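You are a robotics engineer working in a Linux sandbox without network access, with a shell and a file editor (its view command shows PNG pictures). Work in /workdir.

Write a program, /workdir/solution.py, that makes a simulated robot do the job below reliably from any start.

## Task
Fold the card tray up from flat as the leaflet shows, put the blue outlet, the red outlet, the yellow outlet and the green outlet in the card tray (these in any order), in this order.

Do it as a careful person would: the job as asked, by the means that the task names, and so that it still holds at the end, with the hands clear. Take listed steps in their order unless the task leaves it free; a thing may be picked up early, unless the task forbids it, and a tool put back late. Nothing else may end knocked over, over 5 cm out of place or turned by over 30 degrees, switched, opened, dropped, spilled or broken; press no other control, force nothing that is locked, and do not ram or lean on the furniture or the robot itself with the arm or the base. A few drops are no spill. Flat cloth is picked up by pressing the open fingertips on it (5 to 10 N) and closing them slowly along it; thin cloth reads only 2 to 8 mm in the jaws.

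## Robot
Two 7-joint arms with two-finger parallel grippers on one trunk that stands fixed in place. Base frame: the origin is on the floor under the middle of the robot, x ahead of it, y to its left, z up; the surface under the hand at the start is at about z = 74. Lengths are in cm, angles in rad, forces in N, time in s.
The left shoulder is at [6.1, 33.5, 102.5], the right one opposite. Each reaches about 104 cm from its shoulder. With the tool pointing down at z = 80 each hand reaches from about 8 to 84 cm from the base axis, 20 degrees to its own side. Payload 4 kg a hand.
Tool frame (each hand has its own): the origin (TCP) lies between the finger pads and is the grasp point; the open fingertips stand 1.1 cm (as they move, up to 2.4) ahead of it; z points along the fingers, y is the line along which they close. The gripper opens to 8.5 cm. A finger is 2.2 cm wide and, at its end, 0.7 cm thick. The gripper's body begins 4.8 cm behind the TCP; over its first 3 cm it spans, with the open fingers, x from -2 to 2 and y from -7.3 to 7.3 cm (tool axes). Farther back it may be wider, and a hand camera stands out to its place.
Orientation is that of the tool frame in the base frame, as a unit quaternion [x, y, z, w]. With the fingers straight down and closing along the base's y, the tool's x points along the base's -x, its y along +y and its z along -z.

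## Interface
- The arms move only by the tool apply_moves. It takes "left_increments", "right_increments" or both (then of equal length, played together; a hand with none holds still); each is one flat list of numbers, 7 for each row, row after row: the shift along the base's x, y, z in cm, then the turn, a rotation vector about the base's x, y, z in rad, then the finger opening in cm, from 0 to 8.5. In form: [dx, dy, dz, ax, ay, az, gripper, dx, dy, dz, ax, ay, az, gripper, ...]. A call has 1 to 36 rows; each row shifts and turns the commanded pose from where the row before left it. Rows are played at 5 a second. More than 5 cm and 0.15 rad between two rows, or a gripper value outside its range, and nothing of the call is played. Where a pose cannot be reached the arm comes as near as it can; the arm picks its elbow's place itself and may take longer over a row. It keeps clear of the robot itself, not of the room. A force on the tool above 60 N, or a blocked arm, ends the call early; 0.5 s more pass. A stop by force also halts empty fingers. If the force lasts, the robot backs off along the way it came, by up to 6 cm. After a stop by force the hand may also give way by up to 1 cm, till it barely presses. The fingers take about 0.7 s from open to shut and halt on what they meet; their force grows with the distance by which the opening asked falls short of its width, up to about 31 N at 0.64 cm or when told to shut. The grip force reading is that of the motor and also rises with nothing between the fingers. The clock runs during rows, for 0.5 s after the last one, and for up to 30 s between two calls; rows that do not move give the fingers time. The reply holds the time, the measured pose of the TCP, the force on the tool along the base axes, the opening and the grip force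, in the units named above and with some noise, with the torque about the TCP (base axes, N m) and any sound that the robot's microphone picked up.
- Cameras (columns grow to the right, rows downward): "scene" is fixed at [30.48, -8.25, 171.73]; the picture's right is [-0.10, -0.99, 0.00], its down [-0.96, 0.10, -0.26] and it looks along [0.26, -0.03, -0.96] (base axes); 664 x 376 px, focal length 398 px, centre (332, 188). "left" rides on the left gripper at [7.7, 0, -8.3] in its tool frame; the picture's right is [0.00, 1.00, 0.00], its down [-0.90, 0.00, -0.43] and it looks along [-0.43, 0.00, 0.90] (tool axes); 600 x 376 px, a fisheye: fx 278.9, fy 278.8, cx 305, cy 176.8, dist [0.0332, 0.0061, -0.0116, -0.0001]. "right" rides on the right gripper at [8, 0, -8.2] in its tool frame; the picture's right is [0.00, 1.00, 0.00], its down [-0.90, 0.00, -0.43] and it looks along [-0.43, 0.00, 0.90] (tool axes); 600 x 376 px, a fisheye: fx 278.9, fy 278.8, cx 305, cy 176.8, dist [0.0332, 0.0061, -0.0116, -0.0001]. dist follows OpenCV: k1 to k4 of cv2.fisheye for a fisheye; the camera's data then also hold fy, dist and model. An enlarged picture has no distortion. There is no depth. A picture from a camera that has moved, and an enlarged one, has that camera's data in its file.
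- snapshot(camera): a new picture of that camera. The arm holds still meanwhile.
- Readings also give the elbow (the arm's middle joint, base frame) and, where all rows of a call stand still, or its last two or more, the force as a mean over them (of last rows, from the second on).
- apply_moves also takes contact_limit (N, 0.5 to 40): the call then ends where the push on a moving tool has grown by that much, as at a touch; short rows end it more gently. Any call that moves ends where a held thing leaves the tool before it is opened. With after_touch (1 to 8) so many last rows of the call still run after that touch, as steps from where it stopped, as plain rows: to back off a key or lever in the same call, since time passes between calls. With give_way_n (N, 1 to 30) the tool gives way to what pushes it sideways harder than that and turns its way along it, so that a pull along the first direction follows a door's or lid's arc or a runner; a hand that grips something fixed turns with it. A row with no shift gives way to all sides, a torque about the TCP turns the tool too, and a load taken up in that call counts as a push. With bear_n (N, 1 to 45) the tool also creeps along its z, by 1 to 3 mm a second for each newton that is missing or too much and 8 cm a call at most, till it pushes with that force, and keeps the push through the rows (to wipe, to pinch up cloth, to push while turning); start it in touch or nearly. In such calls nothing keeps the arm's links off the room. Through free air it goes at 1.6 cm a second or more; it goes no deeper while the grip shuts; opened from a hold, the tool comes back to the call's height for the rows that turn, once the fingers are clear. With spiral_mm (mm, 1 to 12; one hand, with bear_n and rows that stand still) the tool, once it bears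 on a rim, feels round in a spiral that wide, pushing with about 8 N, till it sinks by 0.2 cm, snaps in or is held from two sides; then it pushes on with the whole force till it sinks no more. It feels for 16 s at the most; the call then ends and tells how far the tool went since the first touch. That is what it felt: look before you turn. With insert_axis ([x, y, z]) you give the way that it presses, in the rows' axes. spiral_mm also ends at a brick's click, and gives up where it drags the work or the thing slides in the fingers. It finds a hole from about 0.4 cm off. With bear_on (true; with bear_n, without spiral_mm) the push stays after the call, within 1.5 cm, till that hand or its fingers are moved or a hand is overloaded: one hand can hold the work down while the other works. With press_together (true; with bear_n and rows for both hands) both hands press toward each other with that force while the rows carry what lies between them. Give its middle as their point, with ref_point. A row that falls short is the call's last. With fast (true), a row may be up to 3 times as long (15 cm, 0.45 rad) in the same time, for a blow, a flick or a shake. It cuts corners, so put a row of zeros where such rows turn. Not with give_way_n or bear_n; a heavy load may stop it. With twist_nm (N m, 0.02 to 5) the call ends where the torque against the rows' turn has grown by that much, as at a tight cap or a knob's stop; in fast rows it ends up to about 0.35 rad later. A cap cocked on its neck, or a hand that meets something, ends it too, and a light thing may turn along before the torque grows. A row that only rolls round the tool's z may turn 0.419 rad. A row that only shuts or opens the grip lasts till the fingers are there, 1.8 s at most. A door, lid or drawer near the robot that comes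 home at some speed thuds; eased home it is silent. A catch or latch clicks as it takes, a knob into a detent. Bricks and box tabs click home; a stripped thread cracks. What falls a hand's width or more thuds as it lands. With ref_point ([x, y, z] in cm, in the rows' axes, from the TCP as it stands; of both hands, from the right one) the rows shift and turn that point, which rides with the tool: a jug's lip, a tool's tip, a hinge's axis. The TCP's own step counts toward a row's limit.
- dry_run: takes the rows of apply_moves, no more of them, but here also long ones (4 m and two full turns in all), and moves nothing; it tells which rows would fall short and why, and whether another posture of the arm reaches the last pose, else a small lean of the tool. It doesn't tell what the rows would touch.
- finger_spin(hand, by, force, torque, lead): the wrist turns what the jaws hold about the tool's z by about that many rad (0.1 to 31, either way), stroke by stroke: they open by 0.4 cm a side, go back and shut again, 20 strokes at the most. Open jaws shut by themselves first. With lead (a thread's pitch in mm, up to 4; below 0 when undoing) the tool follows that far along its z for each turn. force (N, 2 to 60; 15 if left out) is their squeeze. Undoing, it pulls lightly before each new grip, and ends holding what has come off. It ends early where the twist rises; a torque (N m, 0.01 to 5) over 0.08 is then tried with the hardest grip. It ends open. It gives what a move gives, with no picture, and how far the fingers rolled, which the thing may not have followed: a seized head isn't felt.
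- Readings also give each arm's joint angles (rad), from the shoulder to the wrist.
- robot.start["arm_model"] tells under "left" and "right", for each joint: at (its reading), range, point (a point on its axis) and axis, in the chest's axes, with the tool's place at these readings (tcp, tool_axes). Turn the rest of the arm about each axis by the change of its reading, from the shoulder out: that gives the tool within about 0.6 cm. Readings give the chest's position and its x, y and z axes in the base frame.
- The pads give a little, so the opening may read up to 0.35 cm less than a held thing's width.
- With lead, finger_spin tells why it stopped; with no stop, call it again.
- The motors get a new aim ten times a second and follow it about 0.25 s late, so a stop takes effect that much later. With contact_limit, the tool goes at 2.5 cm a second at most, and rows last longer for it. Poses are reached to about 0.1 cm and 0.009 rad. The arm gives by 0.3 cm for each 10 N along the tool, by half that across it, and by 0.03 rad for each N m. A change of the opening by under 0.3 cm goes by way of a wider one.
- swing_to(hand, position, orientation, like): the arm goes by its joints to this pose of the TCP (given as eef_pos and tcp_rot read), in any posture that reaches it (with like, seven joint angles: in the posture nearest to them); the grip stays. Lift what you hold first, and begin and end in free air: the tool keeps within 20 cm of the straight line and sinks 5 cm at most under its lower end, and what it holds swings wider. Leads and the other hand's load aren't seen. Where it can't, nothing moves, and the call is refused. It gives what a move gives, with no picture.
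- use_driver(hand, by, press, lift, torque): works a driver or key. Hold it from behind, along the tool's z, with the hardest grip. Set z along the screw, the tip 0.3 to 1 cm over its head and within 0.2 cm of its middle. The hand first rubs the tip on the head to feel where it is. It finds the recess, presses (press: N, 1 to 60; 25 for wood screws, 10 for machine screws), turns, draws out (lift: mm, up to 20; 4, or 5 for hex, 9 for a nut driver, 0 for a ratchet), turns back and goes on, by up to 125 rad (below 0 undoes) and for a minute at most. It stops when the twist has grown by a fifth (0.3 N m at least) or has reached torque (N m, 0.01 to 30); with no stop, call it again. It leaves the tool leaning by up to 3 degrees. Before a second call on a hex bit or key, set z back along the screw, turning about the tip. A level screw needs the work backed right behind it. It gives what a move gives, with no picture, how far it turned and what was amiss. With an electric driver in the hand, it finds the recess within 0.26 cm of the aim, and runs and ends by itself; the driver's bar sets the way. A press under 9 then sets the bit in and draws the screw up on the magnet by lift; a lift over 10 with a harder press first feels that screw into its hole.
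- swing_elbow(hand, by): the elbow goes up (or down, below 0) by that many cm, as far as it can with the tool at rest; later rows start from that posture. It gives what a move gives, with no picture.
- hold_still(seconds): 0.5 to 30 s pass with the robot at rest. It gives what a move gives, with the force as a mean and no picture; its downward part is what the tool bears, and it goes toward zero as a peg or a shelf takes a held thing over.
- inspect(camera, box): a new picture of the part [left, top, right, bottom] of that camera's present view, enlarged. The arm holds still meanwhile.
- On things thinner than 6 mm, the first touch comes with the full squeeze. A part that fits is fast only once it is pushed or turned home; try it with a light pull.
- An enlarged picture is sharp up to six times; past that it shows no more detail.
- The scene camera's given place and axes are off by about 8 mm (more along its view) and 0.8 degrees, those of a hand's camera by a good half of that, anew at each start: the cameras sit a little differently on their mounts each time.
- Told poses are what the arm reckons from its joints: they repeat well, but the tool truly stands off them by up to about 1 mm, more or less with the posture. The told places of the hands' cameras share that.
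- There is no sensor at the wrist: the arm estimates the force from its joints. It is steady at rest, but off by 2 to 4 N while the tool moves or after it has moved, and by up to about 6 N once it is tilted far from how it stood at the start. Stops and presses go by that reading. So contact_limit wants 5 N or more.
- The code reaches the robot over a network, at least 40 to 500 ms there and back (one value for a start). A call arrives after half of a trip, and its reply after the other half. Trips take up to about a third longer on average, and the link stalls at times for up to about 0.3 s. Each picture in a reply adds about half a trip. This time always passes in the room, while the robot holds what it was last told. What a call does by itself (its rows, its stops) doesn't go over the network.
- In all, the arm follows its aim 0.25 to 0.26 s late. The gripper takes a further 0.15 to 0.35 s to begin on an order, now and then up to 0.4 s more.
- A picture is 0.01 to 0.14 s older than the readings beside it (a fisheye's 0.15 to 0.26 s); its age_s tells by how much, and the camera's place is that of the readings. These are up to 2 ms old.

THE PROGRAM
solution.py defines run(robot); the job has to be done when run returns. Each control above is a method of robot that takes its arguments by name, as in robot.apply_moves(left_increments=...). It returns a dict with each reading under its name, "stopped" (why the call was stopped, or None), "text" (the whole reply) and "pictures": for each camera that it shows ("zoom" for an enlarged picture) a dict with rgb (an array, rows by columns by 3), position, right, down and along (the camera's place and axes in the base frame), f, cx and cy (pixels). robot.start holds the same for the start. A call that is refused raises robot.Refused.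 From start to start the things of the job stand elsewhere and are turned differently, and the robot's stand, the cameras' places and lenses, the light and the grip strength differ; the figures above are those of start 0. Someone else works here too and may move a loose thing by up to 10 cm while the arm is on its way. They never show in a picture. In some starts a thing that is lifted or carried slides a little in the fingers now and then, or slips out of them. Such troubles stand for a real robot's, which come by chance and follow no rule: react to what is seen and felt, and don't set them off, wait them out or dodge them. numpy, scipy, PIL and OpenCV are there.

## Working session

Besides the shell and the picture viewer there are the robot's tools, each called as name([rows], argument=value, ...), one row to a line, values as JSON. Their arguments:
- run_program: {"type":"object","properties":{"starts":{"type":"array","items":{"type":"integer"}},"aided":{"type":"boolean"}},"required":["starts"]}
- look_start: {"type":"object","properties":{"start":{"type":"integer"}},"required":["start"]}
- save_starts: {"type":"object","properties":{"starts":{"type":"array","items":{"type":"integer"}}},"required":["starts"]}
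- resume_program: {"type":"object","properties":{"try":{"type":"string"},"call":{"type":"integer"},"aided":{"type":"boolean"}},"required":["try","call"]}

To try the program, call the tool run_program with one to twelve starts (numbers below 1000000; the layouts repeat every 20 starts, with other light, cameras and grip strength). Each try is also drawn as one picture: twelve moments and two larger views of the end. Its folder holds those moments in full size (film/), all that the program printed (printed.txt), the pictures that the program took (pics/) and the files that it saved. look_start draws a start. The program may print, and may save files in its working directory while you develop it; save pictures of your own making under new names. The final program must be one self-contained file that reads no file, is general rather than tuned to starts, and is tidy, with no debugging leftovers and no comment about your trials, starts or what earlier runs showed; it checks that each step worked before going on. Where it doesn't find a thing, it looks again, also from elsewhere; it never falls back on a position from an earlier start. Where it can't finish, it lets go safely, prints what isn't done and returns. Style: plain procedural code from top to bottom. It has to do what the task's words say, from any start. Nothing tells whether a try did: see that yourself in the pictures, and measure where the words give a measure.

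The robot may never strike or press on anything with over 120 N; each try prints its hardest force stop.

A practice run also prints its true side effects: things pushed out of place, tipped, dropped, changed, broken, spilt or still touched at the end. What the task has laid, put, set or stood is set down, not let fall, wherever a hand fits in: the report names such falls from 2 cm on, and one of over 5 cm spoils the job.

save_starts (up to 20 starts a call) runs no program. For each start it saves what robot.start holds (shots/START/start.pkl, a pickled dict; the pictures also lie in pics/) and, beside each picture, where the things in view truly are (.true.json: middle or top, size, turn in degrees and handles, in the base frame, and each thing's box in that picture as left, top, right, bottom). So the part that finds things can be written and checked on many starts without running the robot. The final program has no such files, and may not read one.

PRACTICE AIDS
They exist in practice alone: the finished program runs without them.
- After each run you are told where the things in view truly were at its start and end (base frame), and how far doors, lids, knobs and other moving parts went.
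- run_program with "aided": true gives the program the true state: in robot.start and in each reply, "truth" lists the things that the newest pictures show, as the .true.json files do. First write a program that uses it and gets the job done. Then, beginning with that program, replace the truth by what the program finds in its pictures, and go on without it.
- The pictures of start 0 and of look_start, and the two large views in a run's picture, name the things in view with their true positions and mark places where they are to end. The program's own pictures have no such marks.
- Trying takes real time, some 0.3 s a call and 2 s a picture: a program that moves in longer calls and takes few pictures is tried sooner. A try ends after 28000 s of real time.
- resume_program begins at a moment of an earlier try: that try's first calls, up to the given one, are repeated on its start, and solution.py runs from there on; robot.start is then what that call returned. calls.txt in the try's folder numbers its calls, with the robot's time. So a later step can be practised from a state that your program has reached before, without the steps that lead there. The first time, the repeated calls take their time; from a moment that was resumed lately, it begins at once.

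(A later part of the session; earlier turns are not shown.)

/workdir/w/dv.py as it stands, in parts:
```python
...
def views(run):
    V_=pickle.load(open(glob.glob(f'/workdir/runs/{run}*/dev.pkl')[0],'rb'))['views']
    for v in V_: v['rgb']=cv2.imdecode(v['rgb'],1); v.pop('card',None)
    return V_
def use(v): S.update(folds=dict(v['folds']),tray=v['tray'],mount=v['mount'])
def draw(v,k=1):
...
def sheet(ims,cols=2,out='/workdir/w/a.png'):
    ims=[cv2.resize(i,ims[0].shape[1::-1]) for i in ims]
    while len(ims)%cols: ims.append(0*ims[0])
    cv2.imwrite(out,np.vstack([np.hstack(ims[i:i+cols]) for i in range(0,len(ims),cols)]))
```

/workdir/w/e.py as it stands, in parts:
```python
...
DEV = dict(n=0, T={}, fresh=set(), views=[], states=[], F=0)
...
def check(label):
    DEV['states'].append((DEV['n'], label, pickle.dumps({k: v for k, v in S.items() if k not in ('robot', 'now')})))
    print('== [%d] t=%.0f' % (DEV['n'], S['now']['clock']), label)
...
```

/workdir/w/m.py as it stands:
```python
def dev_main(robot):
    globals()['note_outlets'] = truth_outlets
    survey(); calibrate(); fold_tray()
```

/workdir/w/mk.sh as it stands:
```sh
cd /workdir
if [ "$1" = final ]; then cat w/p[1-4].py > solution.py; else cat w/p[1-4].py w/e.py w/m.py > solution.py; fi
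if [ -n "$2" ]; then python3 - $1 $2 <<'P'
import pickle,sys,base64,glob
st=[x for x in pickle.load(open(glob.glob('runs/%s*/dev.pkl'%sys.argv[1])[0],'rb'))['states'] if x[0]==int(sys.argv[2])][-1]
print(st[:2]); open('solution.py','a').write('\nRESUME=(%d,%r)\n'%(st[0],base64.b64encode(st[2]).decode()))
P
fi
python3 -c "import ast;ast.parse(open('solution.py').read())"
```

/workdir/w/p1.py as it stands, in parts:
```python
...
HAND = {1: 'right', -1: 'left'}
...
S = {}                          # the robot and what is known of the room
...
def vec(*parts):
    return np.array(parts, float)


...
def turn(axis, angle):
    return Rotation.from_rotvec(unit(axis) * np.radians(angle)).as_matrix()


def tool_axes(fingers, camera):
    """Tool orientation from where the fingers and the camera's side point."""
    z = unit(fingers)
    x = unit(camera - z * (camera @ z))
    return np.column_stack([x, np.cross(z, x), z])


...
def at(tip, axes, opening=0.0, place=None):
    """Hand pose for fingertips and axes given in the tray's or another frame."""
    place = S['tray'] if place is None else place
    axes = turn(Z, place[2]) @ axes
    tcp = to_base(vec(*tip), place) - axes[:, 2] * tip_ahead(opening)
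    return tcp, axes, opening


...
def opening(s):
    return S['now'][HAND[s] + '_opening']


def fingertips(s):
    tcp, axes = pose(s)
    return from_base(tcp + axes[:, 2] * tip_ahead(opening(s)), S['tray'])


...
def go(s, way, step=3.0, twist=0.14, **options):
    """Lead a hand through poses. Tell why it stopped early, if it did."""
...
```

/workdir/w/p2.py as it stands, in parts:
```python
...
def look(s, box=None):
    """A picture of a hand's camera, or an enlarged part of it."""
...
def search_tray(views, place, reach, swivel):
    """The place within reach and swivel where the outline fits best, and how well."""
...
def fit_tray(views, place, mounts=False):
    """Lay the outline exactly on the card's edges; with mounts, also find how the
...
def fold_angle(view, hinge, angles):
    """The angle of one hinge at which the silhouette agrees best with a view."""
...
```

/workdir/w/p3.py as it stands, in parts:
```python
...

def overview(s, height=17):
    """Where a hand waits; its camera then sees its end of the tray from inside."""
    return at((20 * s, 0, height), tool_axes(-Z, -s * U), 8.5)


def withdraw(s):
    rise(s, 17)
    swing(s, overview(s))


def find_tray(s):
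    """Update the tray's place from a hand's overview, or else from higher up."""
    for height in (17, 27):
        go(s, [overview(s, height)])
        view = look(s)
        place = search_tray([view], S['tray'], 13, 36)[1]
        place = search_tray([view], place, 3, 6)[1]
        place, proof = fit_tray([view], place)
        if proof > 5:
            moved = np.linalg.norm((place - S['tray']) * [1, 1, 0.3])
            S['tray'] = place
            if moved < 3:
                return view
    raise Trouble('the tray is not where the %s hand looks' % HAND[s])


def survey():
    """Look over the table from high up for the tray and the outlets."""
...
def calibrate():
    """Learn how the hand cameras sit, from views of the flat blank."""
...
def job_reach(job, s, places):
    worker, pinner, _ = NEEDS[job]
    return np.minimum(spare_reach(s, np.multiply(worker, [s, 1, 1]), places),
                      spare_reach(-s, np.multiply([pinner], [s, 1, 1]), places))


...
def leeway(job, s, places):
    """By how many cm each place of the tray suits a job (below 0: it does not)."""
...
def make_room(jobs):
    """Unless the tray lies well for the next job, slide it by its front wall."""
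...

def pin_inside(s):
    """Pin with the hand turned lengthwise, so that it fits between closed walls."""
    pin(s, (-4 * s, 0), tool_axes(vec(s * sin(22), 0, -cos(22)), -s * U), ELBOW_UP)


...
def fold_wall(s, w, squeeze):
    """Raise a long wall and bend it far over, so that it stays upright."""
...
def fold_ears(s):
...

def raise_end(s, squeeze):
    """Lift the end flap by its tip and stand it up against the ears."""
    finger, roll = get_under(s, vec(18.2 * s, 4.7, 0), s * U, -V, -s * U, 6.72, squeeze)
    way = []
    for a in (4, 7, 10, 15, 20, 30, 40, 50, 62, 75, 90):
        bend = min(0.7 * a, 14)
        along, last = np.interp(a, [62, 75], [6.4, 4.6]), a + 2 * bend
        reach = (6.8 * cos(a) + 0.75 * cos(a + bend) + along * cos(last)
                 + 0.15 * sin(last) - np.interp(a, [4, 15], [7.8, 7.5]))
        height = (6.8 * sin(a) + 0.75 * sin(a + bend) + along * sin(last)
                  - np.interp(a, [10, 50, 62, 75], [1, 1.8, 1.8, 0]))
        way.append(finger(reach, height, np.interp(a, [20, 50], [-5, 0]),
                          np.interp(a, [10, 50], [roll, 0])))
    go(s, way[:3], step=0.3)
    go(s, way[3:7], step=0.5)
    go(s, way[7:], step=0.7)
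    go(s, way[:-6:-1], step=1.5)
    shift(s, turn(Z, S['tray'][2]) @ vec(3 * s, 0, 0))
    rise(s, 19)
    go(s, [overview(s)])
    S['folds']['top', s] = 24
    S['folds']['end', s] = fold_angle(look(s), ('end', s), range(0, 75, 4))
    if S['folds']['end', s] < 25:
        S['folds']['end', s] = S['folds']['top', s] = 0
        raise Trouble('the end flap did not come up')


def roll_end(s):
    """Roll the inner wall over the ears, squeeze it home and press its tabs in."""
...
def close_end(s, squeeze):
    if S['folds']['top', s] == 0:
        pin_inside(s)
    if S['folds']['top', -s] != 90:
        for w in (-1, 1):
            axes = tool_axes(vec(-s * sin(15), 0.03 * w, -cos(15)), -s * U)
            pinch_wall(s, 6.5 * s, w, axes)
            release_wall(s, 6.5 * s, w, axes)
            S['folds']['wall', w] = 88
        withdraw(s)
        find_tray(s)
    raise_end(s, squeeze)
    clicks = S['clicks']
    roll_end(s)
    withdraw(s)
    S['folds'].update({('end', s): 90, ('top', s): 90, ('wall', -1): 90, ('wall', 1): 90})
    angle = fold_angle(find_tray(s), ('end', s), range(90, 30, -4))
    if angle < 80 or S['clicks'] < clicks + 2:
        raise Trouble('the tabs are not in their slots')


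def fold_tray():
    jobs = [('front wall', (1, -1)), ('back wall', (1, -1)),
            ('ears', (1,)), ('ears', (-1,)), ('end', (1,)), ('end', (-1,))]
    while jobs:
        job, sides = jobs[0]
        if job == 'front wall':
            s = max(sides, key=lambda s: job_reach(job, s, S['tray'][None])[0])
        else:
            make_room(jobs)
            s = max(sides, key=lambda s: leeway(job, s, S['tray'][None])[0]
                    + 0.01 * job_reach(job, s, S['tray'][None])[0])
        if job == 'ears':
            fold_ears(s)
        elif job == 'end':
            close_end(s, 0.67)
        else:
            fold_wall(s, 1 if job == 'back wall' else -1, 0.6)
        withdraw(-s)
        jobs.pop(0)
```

```bash
cd /workdir; cat w/p4.py; echo ------; cat w/e.py; echo ------; cat w/m.py; echo -----; cat w/dv.py; echo ----
```

```text
HUES = {'blue': 233, 'red': 3, 'yellow': 43, 'green': 130}


def note_outlets(view):
    """Record where the outlets' lids lie in a view."""
    hsv = cv2.cvtColor(cv2.GaussianBlur(view['rgb'].astype(np.float32) / 255, (0, 0), 0.7),
                       cv2.COLOR_RGB2HSV)
    return {}


def begin(robot):
    S.update(robot=robot, now=robot.start, clicks=0, carrying=False, tray=None,
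             outlets={}, mount={s: np.zeros(6) for s in HAND})
    S['aim'] = {s: (*pose(s), 8.5) for s in HAND}
    S['folds'] = {(part, s): 0 for part in ('wall', 'end', 'top') for s in HAND}
    S['folds'].update({('ear', s, w): 0 for s in HAND for w in HAND})
------


# ======================================================== dev harness
import pickle, base64, traceback, time
np.set_printoptions(suppress=True, precision=2, linewidth=200)
RESUME = None
DEV = dict(n=0, T={}, fresh=set(), views=[], states=[], F=0)
class Proxy:
    def __init__(s, r): s.r = r; s.start = r.start; s.Refused = r.Refused; s.take(r.start)
    def take(s, x):
        DEV['fresh'] = {t['name'] for t in x.get('truth') or []}
        for t in x.get('truth') or []: DEV['T'][t['name']] = t
    def __getattr__(s, k):
        def f(**a):
            DEV['n'] += 1
            x = getattr(s.r, k)(**a); s.take(x)
            if x.get('stopped') and 'as much as' not in x['stopped']: print('   [%d] STOP' % DEV['n'], x['stopped'][:90])
            for l in x['text'].split('\n'):
                if l.startswith('heard') or 'out of reach' in l or 'fell short' in l: print('   [%d]' % DEV['n'], l[:150])
            return x
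        return f
def short(n): return ''.join(w[0] for w in n.split()[2:]).upper()
def truth_line():
    T = DEV['T']; t = T.get('card tray')
    if not t: return ''
    e = S['tray'] - vec(*t['centre'][:2], t['yaw']); e[2] = (e[2] + 90) % 180 - 90
    return 'err%s%s ' % (e.round(2).tolist(), '' if 'card tray' in DEV['fresh'] else '?') + ' '.join('%s=%.0f' % (short(n), T[n]['now']) for n in sorted(T) if 'now' in T[n] and n in DEV['fresh'] and abs(T[n]['now']) > 0.5)
def wrap(name, before=None, after=None):
    f = globals()[name]
    def g(*a, **k):
        if before: before(*a, **k)
        r = f(*a, **k)
        if after: after(r, *a, **k)
        return r
    globals()[name] = g
def keep(v, *a, **k):
    DEV['views'].append(dict(v, n=DEV['n'], truth=dict(DEV['T']), folds=dict(S['folds']), tray=S['tray'], mount=dict(S['mount']), rgb=cv2.imencode('.png', v['rgb'])[1]))
def check(label):
    DEV['states'].append((DEV['n'], label, pickle.dumps({k: v for k, v in S.items() if k not in ('robot', 'now')})))
    print('== [%d] t=%.0f' % (DEV['n'], S['now']['clock']), label)
wrap('look', after=keep)
wrap('find_tray', after=lambda r, s: print('  see%+d' % s, S['tray'].round(1).tolist(), truth_line()))
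wrap('fold_angle', after=lambda r, v, h, a: print('   angle', h, r))
wrap('calibrate', after=lambda r: print('  cal', S['mount'][1], S['mount'][-1], truth_line()))
for nm in ('fold_wall', 'fold_ears', 'close_end', 'raise_end', 'roll_end', 'make_room', 'stow'):
    if nm in globals(): wrap(nm, before=lambda *a, nm=nm: check(nm + str(a if nm != 'make_room' else a[0][0])))
wrap('pinch_wall', after=lambda r, *a: print('   pinch', opening(a[0])))
wrap('pin', after=lambda r, s, *a: print('   pinned', fingertips(-s), np.round(S['now'][HAND[-s] + '_joint angles'], 1).tolist()))
def offs(r, s, *a, **k):
    d = pose(s)[0] - S['aim'][s][0]
    if np.linalg.norm(d) > 0.45: print('   [%d] off%+d' % (DEV['n'], s), (d @ turn(Z, S['tray'][2])).round(1), 'F', (vec(*S['now'][HAND[s] + '_ft_force']) @ turn(Z, S['tray'][2])).round(0))
wrap('go', after=offs)
def truth_outlets(view):
    for c in HUES:
        if c + ' outlet' in DEV['T']: S['outlets'][c] = vec(*DEV['T'][c + ' outlet']['centre'][:2])
final_run = globals().get('run')
def run(robot):
    robot = Proxy(robot)
    try:
        begin(robot)
        if RESUME:
            DEV['n'] = RESUME[0]; S.update(pickle.loads(base64.b64decode(RESUME[1])))
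        dev_main(robot)
    except Exception:
        e = traceback.format_exc().split('\n'); print([l.split(' in ')[-1] for l in e if 'File' in l], e[-2])
    pickle.dump(dict(views=DEV['views'], states=DEV['states']), open('dev.pkl', 'wb'))
------
def dev_main(robot):
    globals()['note_outlets'] = truth_outlets
    survey(); calibrate(); fold_tray()
-----
import pickle,glob,sys
exec(''.join(open(f'/workdir/w/p{i}.py').read() for i in (1,2,3,4)))
np.set_printoptions(suppress=True,precision=2,linewidth=200)
def views(run):
    V_=pickle.load(open(glob.glob(f'/workdir/runs/{run}*/dev.pkl')[0],'rb'))['views']
    for v in V_: v['rgb']=cv2.imdecode(v['rgb'],1); v.pop('card',None)
    return V_
def use(v): S.update(folds=dict(v['folds']),tray=v['tray'],mount=v['mount'])
def draw(v,k=1):
    im=cv2.resize(v['rgb'][:,:,::-1].copy(),None,fx=k,fy=k)
    if S['tray'] is not None:
      for c,known in panels(S['folds']):
        P=to_base(c,S['tray']); ring=cv2.convexHull(cast(P,eye(v)[0]).astype(np.float32),returnPoints=False).ravel()
        pts=np.vstack([np.linspace(P[i],P[j],8) for i,j in zip(ring,np.roll(ring,-1))])
        cv2.polylines(im,[((project(v,pts)+.5)*k).astype(np.int32)],True,(255,0,0) if known else (0,0,255),1)
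    cv2.putText(im,str(v['n']),(40,20),0,0.6,(0,0,255),2)
    return im
def sheet(ims,cols=2,out='/workdir/w/a.png'):
    ims=[cv2.resize(i,ims[0].shape[1::-1]) for i in ims]
    while len(ims)%cols: ims.append(0*ims[0])
    cv2.imwrite(out,np.vstack([np.hstack(ims[i:i+cols]) for i in range(0,len(ims),cols)]))
----
```

```bash
cd /workdir; ls runs | tail -5; ls runs/032_start39; head -5 runs/032_start39/calls.txt | cut -c1-200; sed -n '215,240p' runs/032_start39/calls.txt | cut -c1-160; cat runs/032_start39/printed.txt | cut -c1-200 | tail -40
```

```text
030_start24
030_start27
030_start39
031_start39
032_start39
calls.txt
dev.pkl
film
film.png
pics
printed.txt
solution.py
1 3.6 s swing_to
2 4.3 s apply_moves
3 6.5 s swing_to
4 7.2 s apply_moves
5 8.3 s hold_still
215 452.6 s hold_still
216 452.6 s snapshot
217 462.4 s swing_to
218 463.9 s apply_moves
219 465.2 s apply_moves
220 468.5 s apply_moves
221 470.5 s apply_moves
222 471.6 s apply_moves
223 473.1 s apply_moves
224 474.2 s hold_still
225 474.2 s snapshot
226 480.5 s swing_to
227 482.0 s apply_moves
228 483.2 s apply_moves
229 487.1 s apply_moves
230 493.9 s apply_moves
231 500.5 s hold_still
232 505.4 s apply_moves
233 512.6 s swing_to
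234 513.4 s apply_moves
235 514.5 s apply_moves
236 518.3 s apply_moves
237 525.0 s apply_moves
238 531.6 s hold_still
239 536.5 s apply_moves
240 538.9 s swing_to
   [147] off-1 [-0.1  0.5  0.1] F [-0. 11.  0.]
   [148] off-1 [-0.2  0.5  0.1] F [-3. 11. -1.]
   [149] off-1 [-0.3  0.5  0. ] F [-2.  9. -3.]
   [151] off-1 [0.4 0.5 0.6] F [ 5. 11. 12.]
  see-1 [37.4, 7.8, -66.4] err[0.28, -0.08, 0.59] BW=89 FW=87 LBE=-20 LFE=-13 RBE=-20 RFE=-13
   angle ('wall', 1) 84
== [162] t=314 make_room('ears', (1,))
  see+1 [37.2, 7.8, -66.7] err[0.11, -0.0, 0.28] BW=89 FW=87 LBE=-20 RBE=-20 RFE=-13
   pinch 0.29
  see+1 [45.6, 13.8, -90.2] err[0.07, -0.03, -0.18] LBE=-20 LFE=-13 RBE=-20 RFE=-13
== [179] t=346 fold_ears(1,)
  see+1 [45.7, 13.8, -90.4] err[0.16, -0.05, -0.41] LBE=-20 LFE=-13 RBE=-20 RFE=-13
  see+1 [45.7, 13.7, -90.5] err[0.18, -0.05, -0.45] BW=88 FW=87 LBE=-20 LFE=-13 RBE=-20 RFE=-13
   pinned [-3.97 -0.02  0.61] [-0.5, 0.9, -0.8, 2.0, 0.6, 0.4, -2.2]
  see+1 [45.8, 13.7, -90.6] err[0.07, -0.02, 0.45] BW=84 FW=82 LBE=-20 LFE=-13 RBE=85 RFE=84
   angle ('ear', 1, -1) 85
   angle ('ear', 1, 1) 85
== [213] t=451 make_room('ears', (-1,))
== [213] t=451 fold_ears(-1,)
  see-1 [45.7, 13.7, -90.6] err[0.05, -0.15, 0.39] LBE=-20 LFE=-13 RBE=85 RFE=84
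  see-1 [45.8, 13.7, -90.6] err[0.12, -0.1, 0.43] BW=84 FW=82 LFE=-13 RBE=85 RFE=84
   pinned [ 3.98 -0.08  0.62] [0.3, 1.0, -0.7, 1.7, 0.5, 0.4, -2.7]
  see-1 [46.0, 14.0, -90.3] err[0.14, -0.14, -0.3] BW=84 FW=82 LBE=86 LFE=85 RBE=85 RFE=83
   angle ('ear', -1, -1) 85
   angle ('ear', -1, 1) 85
   [245] off+1 [-0.   0.  -0.9] F [-0. -0. -2.]
== [247] t=554 make_room('end', (1,))
== [247] t=554 close_end(1, 0.67)
  see+1 [46.0, 14.0, -90.2] err[0.11, -0.05, -0.24] LBE=86 LFE=85 RBE=85 RFE=83
  see+1 [46.0, 14.0, -90.3] err[0.12, -0.02, -0.25] BW=84 FW=82 LBE=86 LFE=85 RBE=85 RFE=83
   pinned [-3.94 -0.03  0.59] [-0.5, 0.9, -0.8, 2.0, 0.6, 0.4, -2.2]
   pinch 0.29
   pinch 0.29
  see+1 [46.1, 13.9, -90.4] err[0.06, 0.03, -0.35] BW=90 FW=88 LBE=86 LFE=85 RBE=85 RFE=83
== [272] t=606 raise_end(1, 0.67)
   [276] off+1 [ 0.6 -0.   0. ] F [12. -2.  3.]
   [277] off+1 [ 0.6 -0.  -0. ] F [11.  1.  1.]
   [278] off+1 [ 0.8  0.1 -0.1] F [13. -1.  2.]
   angle ('end', 1) 16
['run', 'dev_main', 'fold_tray', 'g', 'close_end', 'g', 'raise_end'] <run_path>.Trouble: the end flap did not come up
```

```bash
cd /workdir; wc -l runs/032_start39/calls.txt; awk '$2>595' runs/032_start39/calls.txt | tr '\n' ';'; echo; head -20 runs/032_start39/printed.txt | cut -c1-200; tail -3 runs/032_start39/solution.py | cut -c1-100
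```

```text
287 runs/032_start39/calls.txt
266 597.3 s apply_moves;267 600.8 s apply_moves;268 603.0 s swing_to;269 604.6 s apply_moves;270 605.3 s apply_moves;271 606.4 s hold_still;272 606.4 s snapshot;273 608.5 s apply_moves;274 612.2 s apply_moves;275 614.2 s apply_moves;276 616.1 s apply_moves;277 618.1 s apply_moves;278 619.8 s apply_moves;279 622.6 s apply_moves;280 626.7 s apply_moves;281 630.9 s apply_moves;282 633.5 s apply_moves;283 634.4 s apply_moves;284 635.5 s apply_moves;285 637.0 s apply_moves;286 638.1 s hold_still;287 638.1 s snapshot;
  cal [ 0.37  0.12 -0.07  0.47 -0.43  0.19] [ 0.07  0.31  0.14 -0.37 -0.26  0.06] err[0.16, -0.08, -0.27] 
== [96] t=154 fold_wall(-1, -1, 0.6)
  see-1 [37.0, 7.3, -66.3] err[0.16, -0.11, -0.34] 
  see-1 [37.0, 7.3, -66.3] err[0.06, -0.1, -0.3] 
   pinned [2.46 2.95 0.29] [0.0, 1.2, -1.2, 1.7, 1.1, 0.8, -1.1]
   [118] off-1 [ 0.7 -0.4  0.6] F [ 6. -8. 14.]
  see-1 [37.3, 7.6, -66.9] err[0.17, -0.17, 0.12] FW=87 LFE=-13 RFE=-13
   angle ('wall', -1) 84
   [127] off+1 [ 0.   0.  -0.7] F [-1. -0. -1.]
== [129] t=235 make_room('back wall', (1, -1))
== [129] t=235 fold_wall(-1, 1, 0.6)
  see-1 [37.3, 7.6, -66.9] err[0.16, -0.12, 0.13] LFE=-13 RFE=-13
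  see-1 [37.3, 7.6, -66.9] err[0.16, -0.1, 0.13] FW=87 LFE=-13 RFE=-13
   pinned [ 2.53 -3.03  0.25] [-0.0, 1.2, -1.2, 1.9, 1.1, 0.7, -1.2]
   [147] off-1 [-0.1  0.5  0.1] F [-0. 11.  0.]
   [148] off-1 [-0.2  0.5  0.1] F [-3. 11. -1.]
   [149] off-1 [-0.3  0.5  0. ] F [-2.  9. -3.]
   [151] off-1 [0.4 0.5 0.6] F [ 5. 11. 12.]
  see-1 [37.4, 7.8, -66.4] err[0.28, -0.08, 0.59] BW=89 FW=87 LBE=-20 LFE=-13 RBE=-20 RFE=-13
   angle ('wall', 1) 84
    survey(); calibrate(); fold_tray()

RESUME=(48,'gASVmAQAAAAAAAB9lCiMBmNsaWNrc5RLAIwIY2FycnlpbmeUiYwEdHJheZSMFm51bXB5Ll9jb3JlLm11bHRpYXJy
```

```bash
cd /workdir; python3 - <<'P'
import re
s=open('w/p3.py').read()
s=s.replace("""    S['folds']['top', s] = 24
    S['folds']['end', s] = fold_angle(look(s), ('end', s), range(0, 75, 4))
    if S['folds']['end', s] < 25:
""","""    S['folds']['top', s] = 12
    S['folds']['end', s] = fold_angle(look(s), ('end', s), range(0, 75, 4))
    if S['folds']['end', s] < 20:
""")
s=s.replace("""    if S['folds']['top', s] == 0:
        pin_inside(s)
""","""    pin_inside(s)
""")
s=s.replace("""    raise_end(s, squeeze)
    clicks""","""    if S['folds']['end', s] == 0:
        raise_end(s, squeeze)
    clicks""")
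i=s.index('def fold_tray')
s=s[:i]+'''def jobs_left():
    """The folds still to be made in the leaflet's order, each with the sides from
    which it can be made."""
    folds = S['folds']
    jobs = [(job, (1, -1)) for job, w in (('front wall', -1), ('back wall', 1))
            if folds['wall', w] < 70]
    jobs += [('ears', (s,)) for s in HAND if min(folds['ear', s, w] for w in HAND) < 20]
    return jobs + [('end', (s,)) for s in HAND if folds['top', s] != 90]


def fold_tray():
    while jobs_left():
        jobs = jobs_left()
        job, sides = jobs[0]
        if job == 'front wall':
            s = max(sides, key=lambda s: job_reach(job, s, S['tray'][None])[0])
        else:
            make_room(jobs)
            s = max(sides, key=lambda s: leeway(job, s, S['tray'][None])[0]
                    + 0.01 * job_reach(job, s, S['tray'][None])[0])
        if job == 'ears':
            fold_ears(s)
        elif job == 'end':
            close_end(s, 0.67)
        else:
            fold_wall(s, 1 if job == 'back wall' else -1, 0.6)
        withdraw(-s)
'''
open('w/p3.py','w').write(s)
open('w/m.py','w').write('''def dev_main(robot):
    globals()['note_outlets'] = truth_outlets
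    if S['tray'] is None: survey()
    if 'table' not in S: calibrate()
    fold_tray()
    check('folded')
''')
P
sh w/mk.sh 032 247
```

```text
(247, 'close_end(1, 0.67)')
```

resume_program(try="032_start39", call=247, aided=true)

```text
start 39: the program ran to its end; ended at 680 s after 61 calls; force stops 0; side effects: shelf tray is still touched; picture: runs/033_start39/film.png
truly, at the start (base frame, cm): card tray middle [36.8, 7.4, 74.1], turned -66.0 degrees; blue outlet middle [62.3, 17.2, 76.9], turned 44.0 degrees; card tray inside top [37.2, 7.5, 74.3], turned -66.0 degrees; red outlet middle [64.7, 31.6, 76.9], turned -84.0 degrees; yellow outlet middle [65.3, -2.1, 76.9], turned 97.0 degrees; green outlet middle [68.2, -11.2, 76.9], turned 4.0 degrees; card tray right wall top middle [44.1, -9.1, 74.1], turned to 0.0 degrees (shut 90.0, open 0.0); card tray right outer wall middle [42.6, -5.7, 74.1], turned to 0.0 degrees (shut 90.0, open 0.0); card tray right inner wall middle [45.5, -12.5, 74.1], turned to 0.0 degrees (shut 90.0, open 0.0); card tray right back ear middle [51.3, -1.0, 74.1], turned to 0.0 degrees (shut 90.0, open 0.0); card tray right front ear middle [33.2, -9.0, 74.1], turned to 0.0 degrees (shut 90.0, open 0.0); card tray left back ear middle [40.5, 23.7, 74.1], turned to 0.0 degrees (shut 90.0, open 0.0); card tray back wall middle [46.1, 11.4, 74.1], turned to 0.0 degrees (shut 90.0, open 0.0); card tray front wall middle [27.6, 3.4, 74.1], turned to 0.0 degrees (shut 90.0, open 0.0); card tray left outer wall middle [31.1, 20.4, 74.1], turned to 0.0 degrees (shut 90.0, open 0.0); card tray left wall top middle [29.6, 23.9, 74.1], turned to 0.0 degrees (shut 90.0, open 0.0)
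truly, at the end (base frame, cm): card tray middle [46.2, 13.9, 74.1], turned -90.0 degrees; blue outlet middle [62.3, 17.2, 76.9], turned 44.0 degrees; card tray inside top [46.6, 13.9, 74.3], turned -90.0 degrees; red outlet middle [64.7, 31.6, 76.9], turned -84.0 degrees; yellow outlet middle [65.3, -2.1, 76.9], turned 97.0 degrees; green outlet middle [68.2, -11.2, 76.9], turned 4.0 degrees; card tray left back ear middle [50.1, 24.5, 77.6], turned to 86.3 degrees (shut 90.0, open 0.0); card tray left front ear middle [42.4, 24.6, 77.6], turned to 84.9 degrees (shut 90.0, open 0.0); card tray back wall middle [53.1, 13.8, 77.6], turned to 86.3 degrees (shut 90.0, open 0.0); card tray front wall middle [39.3, 13.9, 77.6], turned to 86.0 degrees (shut 90.0, open 0.0); card tray left outer wall middle [46.3, 28.1, 74.2], turned to 0.1 degrees (shut 90.0, open 0.0); card tray left wall top middle [46.3, 31.8, 74.2], turned to -0.0 degrees (shut 90.0, open 0.0); card tray right inner wall middle [46.2, 3.7, 77.7], turned to 97.7 degrees (shut 90.0, open 0.0); card tray right outer wall middle [46.1, 3.0, 77.6], turned to 89.6 degrees (shut 90.0, open 0.0); card tray right wall top middle [46.2, 3.3, 81.0], turned to 81.6 degrees (shut 90.0, open 0.0); card tray left inner wall middle [46.3, 35.5, 74.2], turned to -0.0 degrees (shut 90.0, open 0.0)
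truly, parts that move: card tray right wall top turns from 90 (shut) to 0 (open) degrees: 0 at the start, 0 to 98.5 on the way, 81.6 at the end; card tray right outer wall turns from 90 (shut) to 0 (open) degrees: 0 at the start, 0 to 90.4 on the way, 89.6 at the end; card tray right inner wall turns from 90 (shut) to 0 (open) degrees: 0 at the start, 0 to 109.3 on the way, 97.7 at the end; card tray right back ear turns from 90 (shut) to 0 (open) degrees: 0 at the start, -42.6 to 144.3 on the way, 89.6 at the end; card tray right front ear turns from 90 (shut) to 0 (open) degrees: 0 at the start, -28.9 to 142.5 on the way, 89.6 at the end; card tray left back ear turns from 90 (shut) to 0 (open) degrees: 0 at the start, -42.6 to 147.5 on the way, 86.3 at the end; card tray back wall turns from 90 (shut) to 0 (open) degrees: 0 at the start, 0 to 150.7 on the way, 86.3 at the end; card tray front wall turns from 90 (shut) to 0 (open) degrees: 0 at the start, 0 to 147.4 on the way, 86 at the end
== [247] t=554 make_room('end', (1,))
== [247] t=554 close_end(1, 0.67)
  see+1 [46.0, 13.9, -90.3] err[0.1, -0.06, -0.26] LBE=86 LFE=85 RBE=85 RFE=83
  see+1 [46.0, 13.9, -90.3] err[0.13, -0.08, -0.31] BW=84 FW=82 LBE=86 LFE=85 RBE=85 RFE=83
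   pinned [-4.03 -0.07  0.61] [-0.5, 0.9, -0.8, 2.0, 0.6, 0.4, -2.2]
   pinch 0.29
   pinch 0.29
  see+1 [46.1, 13.9, -90.4] err[0.1, -0.01, -0.42] BW=90 FW=88 LBE=86 LFE=85 RBE=85 RFE=83
== [272] t=604 raise_end(1, 0.67)
   [276] off+1 [ 0.6 -0.1 -0.1] F [11. -3.  2.]
   [277] off+1 [ 0.6 -0.  -0.1] F [11. -1.  1.]
   [278] off+1 [ 0.8  0.1 -0.1] F [13. -2.  1.]
   angle ('end', 1) 36
== [287] t=636 roll_end(1,)
   [290] STOP stopped in row 25 (right hand): the held thing left the tool; the commanded pose is now th
   [294] off+1 [0.1 0.  0.5] F [ 2. -2.  8.]
   [298] heard: click, click
['run', 'dev_main', 'fold_tray', 'g', 'close_end', 'g', 'find_tray'] <run_path>.Trouble: the tray is not where the right hand looks
```

```bash
cd /workdir; cat > w/t8.py <<'P'
exec(open('/workdir/w/dv.py').read())
V_=views(sys.argv[1]); ims=[]
for v in V_[int(sys.argv[2]):]:
    use(v); ims.append(draw(v,1.3)); print(v['n'],v['tray'], v['truth']['card tray']['centre'], v['truth']['card tray']['yaw'], fit_tray([v],v['tray']), search_tray([v],v['tray'],13,36))
sheet(ims)
P
python3 w/t8.py 033 -2
```

```text
305 [ 46.1   13.89 -90.42] [46.2, 13.9, 74.1] -90.0 (array([ 45.93,  13.86, -90.43]), np.float64(2.8335214633846153)) (0.16170665621757507, array([ 46.6 ,  13.89, -90.42]))
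308 [ 46.1   13.89 -90.42] [46.2, 13.9, 74.1] -90.0 (array([ 46.75,  13.82, -90.21]), np.float64(4.8147697724461125)) (0.17185431718826294, array([ 46.1 ,  13.89, -90.42]))
```

View /workdir/w/a.png

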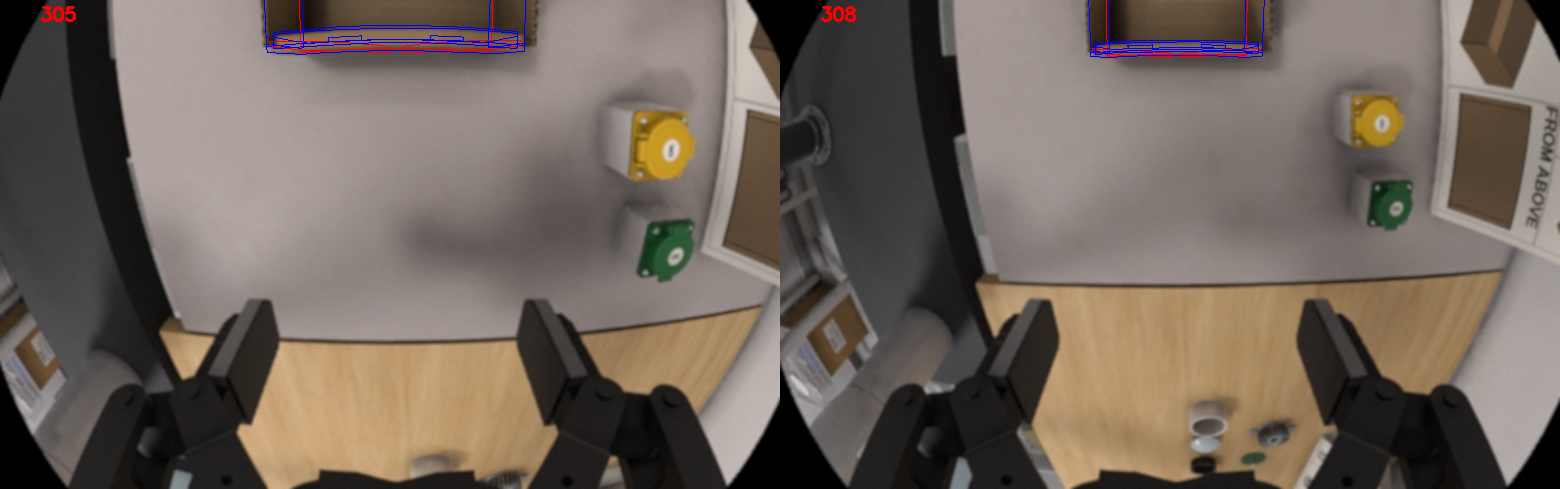

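```bash
cd /workdir; python3 - <<'P'
s=open('w/p3.py').read()
s=s.replace('''def overview(s, height=17):
    """Where a hand waits; its camera then sees its end of the tray from inside."""
    return at((20 * s, 0, height), tool_axes(-Z, -s * U), 8.5)
''','''def overview(s, height=17, u=20):
    """Where a hand waits; its camera then sees its end of the tray from inside."""
    return at((u * s, 0, height), tool_axes(-Z, -s * U), 8.5)
''')
s=s.replace('''        go(s, [overview(s, height)])
        view = look(s)''','''        go(s, [overview(s, height, 10 if S['folds']['top', s] == 90 else 20)])
        view = look(s)''')
s=s.replace('''    withdraw(s)
    S['folds'].update({('end', s): 90, ('top', s): 90, ('wall', -1): 90, ('wall', 1): 90})
''','''    withdraw(s)
    withdraw(-s)
    S['folds'].update({('end', s): 90, ('top', s): 90, ('wall', -1): 87, ('wall', 1): 87})
''')
open('w/p3.py','w').write(s)
P
sh w/mk.sh 033 247
```

```text
(247, 'close_end(1, 0.67)')
```

resume_program(try="032_start39", call=247, aided=true)

```text
start 39: the program ran to its end; ended at 675 s after 54 calls; force stops 0; side effects: shelf tray is still touched; picture: runs/034_start39/film.png
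truly, at the start (base frame, cm): card tray middle [36.8, 7.4, 74.1], turned -66.0 degrees; blue outlet middle [62.3, 17.2, 76.9], turned 44.0 degrees; card tray inside top [37.2, 7.5, 74.3], turned -66.0 degrees; red outlet middle [64.7, 31.6, 76.9], turned -84.0 degrees; yellow outlet middle [65.3, -2.1, 76.9], turned 97.0 degrees; green outlet middle [68.2, -11.2, 76.9], turned 4.0 degrees; card tray right wall top middle [44.1, -9.1, 74.1], turned to 0.0 degrees (shut 90.0, open 0.0); card tray right outer wall middle [42.6, -5.7, 74.1], turned to 0.0 degrees (shut 90.0, open 0.0); card tray right inner wall middle [45.5, -12.5, 74.1], turned to 0.0 degrees (shut 90.0, open 0.0); card tray right back ear middle [51.3, -1.0, 74.1], turned to 0.0 degrees (shut 90.0, open 0.0); card tray right front ear middle [33.2, -9.0, 74.1], turned to 0.0 degrees (shut 90.0, open 0.0); card tray left back ear middle [40.5, 23.7, 74.1], turned to 0.0 degrees (shut 90.0, open 0.0); card tray back wall middle [46.1, 11.4, 74.1], turned to 0.0 degrees (shut 90.0, open 0.0); card tray front wall middle [27.6, 3.4, 74.1], turned to 0.0 degrees (shut 90.0, open 0.0); card tray left outer wall middle [31.1, 20.4, 74.1], turned to 0.0 degrees (shut 90.0, open 0.0); card tray left wall top middle [29.6, 23.9, 74.1], turned to 0.0 degrees (shut 90.0, open 0.0)
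truly, at the end (base frame, cm): card tray middle [46.3, 14.0, 74.1], turned -90.0 degrees; blue outlet middle [62.3, 17.2, 76.9], turned 44.0 degrees; card tray inside top [46.7, 14.0, 74.3], turned -90.0 degrees; red outlet middle [64.7, 31.6, 76.9], turned -84.0 degrees; yellow outlet middle [65.3, -2.1, 76.9], turned 97.0 degrees; green outlet middle [68.2, -11.2, 76.9], turned 4.0 degrees; card tray right inner wall middle [46.3, 2.3, 81.2], turned to 62.7 degrees (shut 90.0, open 0.0); card tray left back ear middle [50.2, 24.7, 77.6], turned to 86.3 degrees (shut 90.0, open 0.0); card tray left front ear middle [42.4, 24.8, 77.6], turned to 84.9 degrees (shut 90.0, open 0.0); card tray front wall middle [39.4, 14.0, 77.6], turned to 85.9 degrees (shut 90.0, open 0.0); card tray back wall middle [53.2, 14.0, 77.6], turned to 86.0 degrees (shut 90.0, open 0.0); card tray right wall top middle [46.3, -1.0, 79.8], turned to 48.0 degrees (shut 90.0, open 0.0); card tray left outer wall middle [46.3, 28.3, 74.2], turned to 0.1 degrees (shut 90.0, open 0.0); card tray right back ear middle [50.2, 3.3, 77.6], turned to 84.7 degrees (shut 90.0, open 0.0); card tray right outer wall middle [46.3, 1.1, 76.8], turned to 51.7 degrees (shut 90.0, open 0.0); card tray left wall top middle [46.3, 32.0, 74.2], turned to -0.1 degrees (shut 90.0, open 0.0)
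truly, parts that move: card tray right wall top turns from 90 (shut) to 0 (open) degrees: 0 at the start, 0 to 89.2 on the way, 48 at the end; card tray right outer wall turns from 90 (shut) to 0 (open) degrees: 0 at the start, 0 to 90.5 on the way, 51.7 at the end; card tray right inner wall turns from 90 (shut) to 0 (open) degrees: 0 at the start, 0 to 105.3 on the way, 62.7 at the end; card tray right back ear turns from 90 (shut) to 0 (open) degrees: 0 at the start, 0 to 92.6 on the way, 84.7 at the end; card tray right front ear turns from 90 (shut) to 0 (open) degrees: 0 at the start, 0 to 97.1 on the way, 84.1 at the end; card tray left back ear turns from 90 (shut) to 0 (open) degrees: 0 at the start, 0 to 86.4 on the way, 86.3 at the end; card tray back wall turns from 90 (shut) to 0 (open) degrees: 0 at the start, 0 to 91.4 on the way, 86 at the end; card tray front wall turns from 90 (shut) to 0 (open) degrees: 0 at the start, 0 to 91.6 on the way, 85.9 at the end
== [247] t=554 make_room('end', (1,))
== [247] t=554 close_end(1, 0.67)
  see+1 [46.0, 13.9, -90.2] err[0.1, -0.06, -0.24] LBE=86 LFE=85 RBE=85 RFE=83
  see+1 [46.0, 13.9, -90.3] err[0.12, -0.08, -0.31] BW=84 FW=82 LBE=86 LFE=85 RBE=85 RFE=83
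   pinned [-4.03 -0.13  0.61] [-0.5, 0.9, -0.8, 2.0, 0.6, 0.4, -2.2]
   pinch 0.33
   pinch 0.29
  see+1 [46.1, 13.9, -90.4] err[0.11, -0.02, -0.44] BW=90 FW=88 LBE=86 LFE=85 RBE=85 RFE=83
== [272] t=604 raise_end(1, 0.67)
   [276] off+1 [0.5 0.  0. ] F [11. -3.  3.]
   [277] off+1 [ 0.6  0.  -0. ] F [ 9. -2.  1.]
   [278] off+1 [ 0.8  0.1 -0.1] F [13. -0.  2.]
   angle ('end', 1) 36
== [287] t=636 roll_end(1,)
   [290] off+1 [1.1 0.1 0. ] F [19. -3.  7.]
   [291] off+1 [0.6 0.1 0.3] F [14. -2.  9.]
   [294] off+1 [ 0.4  0.1 -0. ] F [8. 1. 1.]
   [295] off+1 [ 0.5  0.1 -0. ] F [9. 1. 2.]
   [296] off+1 [ 0.5  0.1 -0.1] F [9. 1. 0.]
   [297] off+1 [0.4 0.1 0.4] F [10. -0.  9.]
   [298] off+1 [0.5 0.1 0.1] F [10. -2.  4.]
   [299] STOP stopped in row 3 (right hand): the held thing left the tool; the commanded pose is now the
   [300] STOP stopped in row 2 (right hand): the held thing left the tool; the commanded pose is now the
['run', 'dev_main', 'fold_tray', 'g', 'close_end', 'g', 'roll_end'] <run_path>.Trouble: the inner wall does not close on the ears
```

```bash
cd /workdir; ls runs/034_start39/film runs/034_start39/pics | head -40; awk '$1>286' runs/034_start39/calls.txt | tr '\n' ';'; grep -n "def roll" -A40 w/lib.py | head -80
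```

```text
runs/034_start39/film:
00_553s.png
01_553s.png
02_582s.png
03_582s.png
04_582s.png
05_614s.png
06_614s.png
07_647s.png
08_647s.png
09_647s.png
10_675s.png
11_675s.png

runs/034_start39/pics:
297_right.json
297_right.png
306_right.json
306_right.png
320_right.json
320_right.png
336_right.json
336_right.png
287 636.1 s snapshot;288 640.0 s apply_moves;289 646.5 s apply_moves;290 652.1 s apply_moves;291 653.5 s apply_moves;292 655.2 s apply_moves;293 657.0 s apply_moves;294 658.7 s apply_moves;295 660.5 s apply_moves;296 662.2 s apply_moves;297 664.6 s apply_moves;298 671.7 s apply_moves;299 672.7 s apply_moves;300 673.8 s apply_moves;301 674.7 s apply_moves;230:def roll(s):
231-    h = HAND[s]
232-    def P(u, z, g, tilt):
233-        R = ori([-s * sd(tilt), 0, -cd(tilt)], V)
234-        return W(A(s * (u + g / 2 * cd(tilt)), 0, z - g / 2 * sd(tilt)), R, g)
235-    go(h, [P(24, 18, 6, 12), P(24, 9, 6, 12)])
236-    go(h, [P(19, 9.3, 6, 12), P(15, 10.7, 6, 12), P(12, 11.2, 6, 12)] + [P(10.1 - 4.2 * cd(f) + 0.8, 7.3 + 4.2 * sd(f), 6, 12) for f in (75, 60, 45, 30)], step=0.7); say('over', (h,), (h,))
237-    go(h, [P(6.3, 8.3, 6, 8), P(6.0, 7.25, 5.6, 4), P(6.1, 5.75, 5.1, 0), P(6.8, 3.9, 4.3, 0), P(7.9, 2.4, 3.1, 0)], step=0.3); say('roll', (h,), (h,))
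238-    for q in ((8.9, 2.0, 2.1, 0),):
239-        r = go(h, [P(*q)], step=0.2); say('roll %s %s' % (q, S['r'][h + '_opening']), (h,), (h,))
240-    for i in range(5):
241-        r = go(h, [P(10.45, 2.2 + 0.25 * i, 0, 0)] * 6); say('pinch %s' % S['r'][h + '_opening'], (h,), (h,))
242-        if S['r'][h + '_opening'] < 1.15: break
243-    go(h, [P(10.45, 1.9, 0, 0)], step=0.15); say('down %s' % S['r'][h + '_opening'], (h,), (h,))
244-    go(h, [P(8.95, 1.9, 3, 0)] * 4); rise(h, 14)
```

View /workdir/runs/034_start39/film.png

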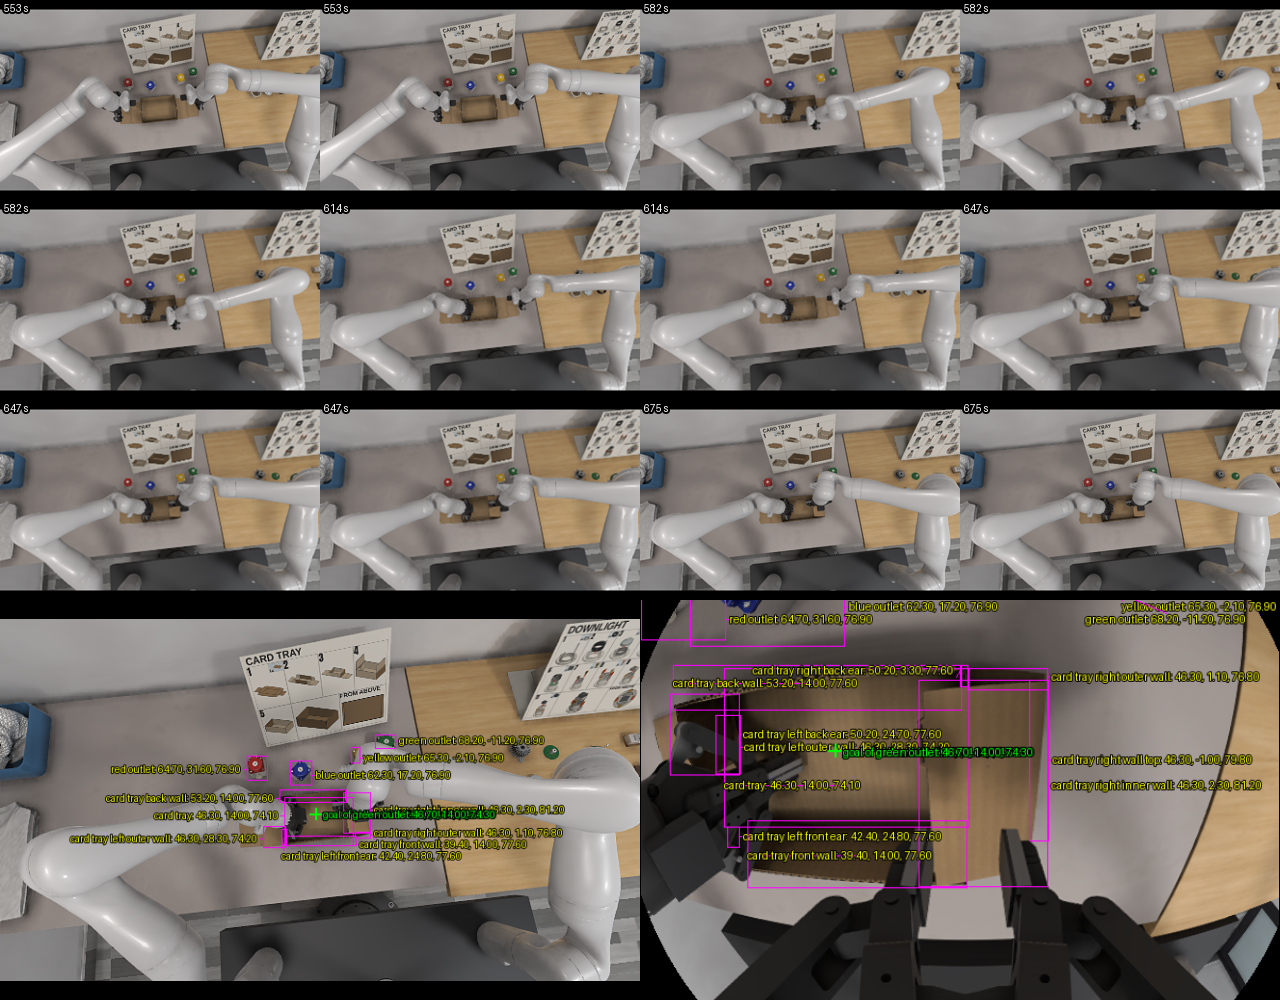

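```bash
cd /workdir; cat >> w/e.py <<'P'
def angles(s):
    T = DEV['T']; side = HAND[s]
    g = lambda n: T.get('card tray ' + n, {}).get('now', float('nan'))
    return 'O%.0f S%.0f I%.0f ears %.0f %.0f walls %.0f %.0f' % tuple(g(n) for n in (side + ' outer wall', side + ' wall top', side + ' inner wall', side + ' front ear', side + ' back ear', 'front wall', 'back wall'))
def trace(on=True):
    plain = go
    def stepped(s, way, *a, **k):
        if DEV.get('inside') or 'contact_limit' in k: return plain(s, way, *a, **k)
        DEV['inside'] = 1
        for i, p in enumerate(way):
            if i + 1 < len(way) and np.allclose(way[i + 1][0], p[0]): continue
            r = plain(s, [p] * sum(np.allclose(q[0], p[0]) for q in way), *a, **k)
            print('  [%d] tip' % DEV['n'], fingertips(s).round(1)[[0, 2]], 'g%.2f' % opening(s), 'F', (vec(*S['now'][HAND[s] + '_ft_force']) @ turn(Z, S['tray'][2])).round(0)[[0, 2]], angles(s))
        DEV['inside'] = 0
        return r
    globals()['go'] = stepped
P
sed -i "s/^wrap('go', after=offs)/if 0: wrap('go', after=offs)/" w/e.py
cat > w/m.py <<'P'
def dev_main(robot):
    trace(); roll_end(1)
P
sh w/mk.sh 034 287
```

```text
(287, 'roll_end(1,)')
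```

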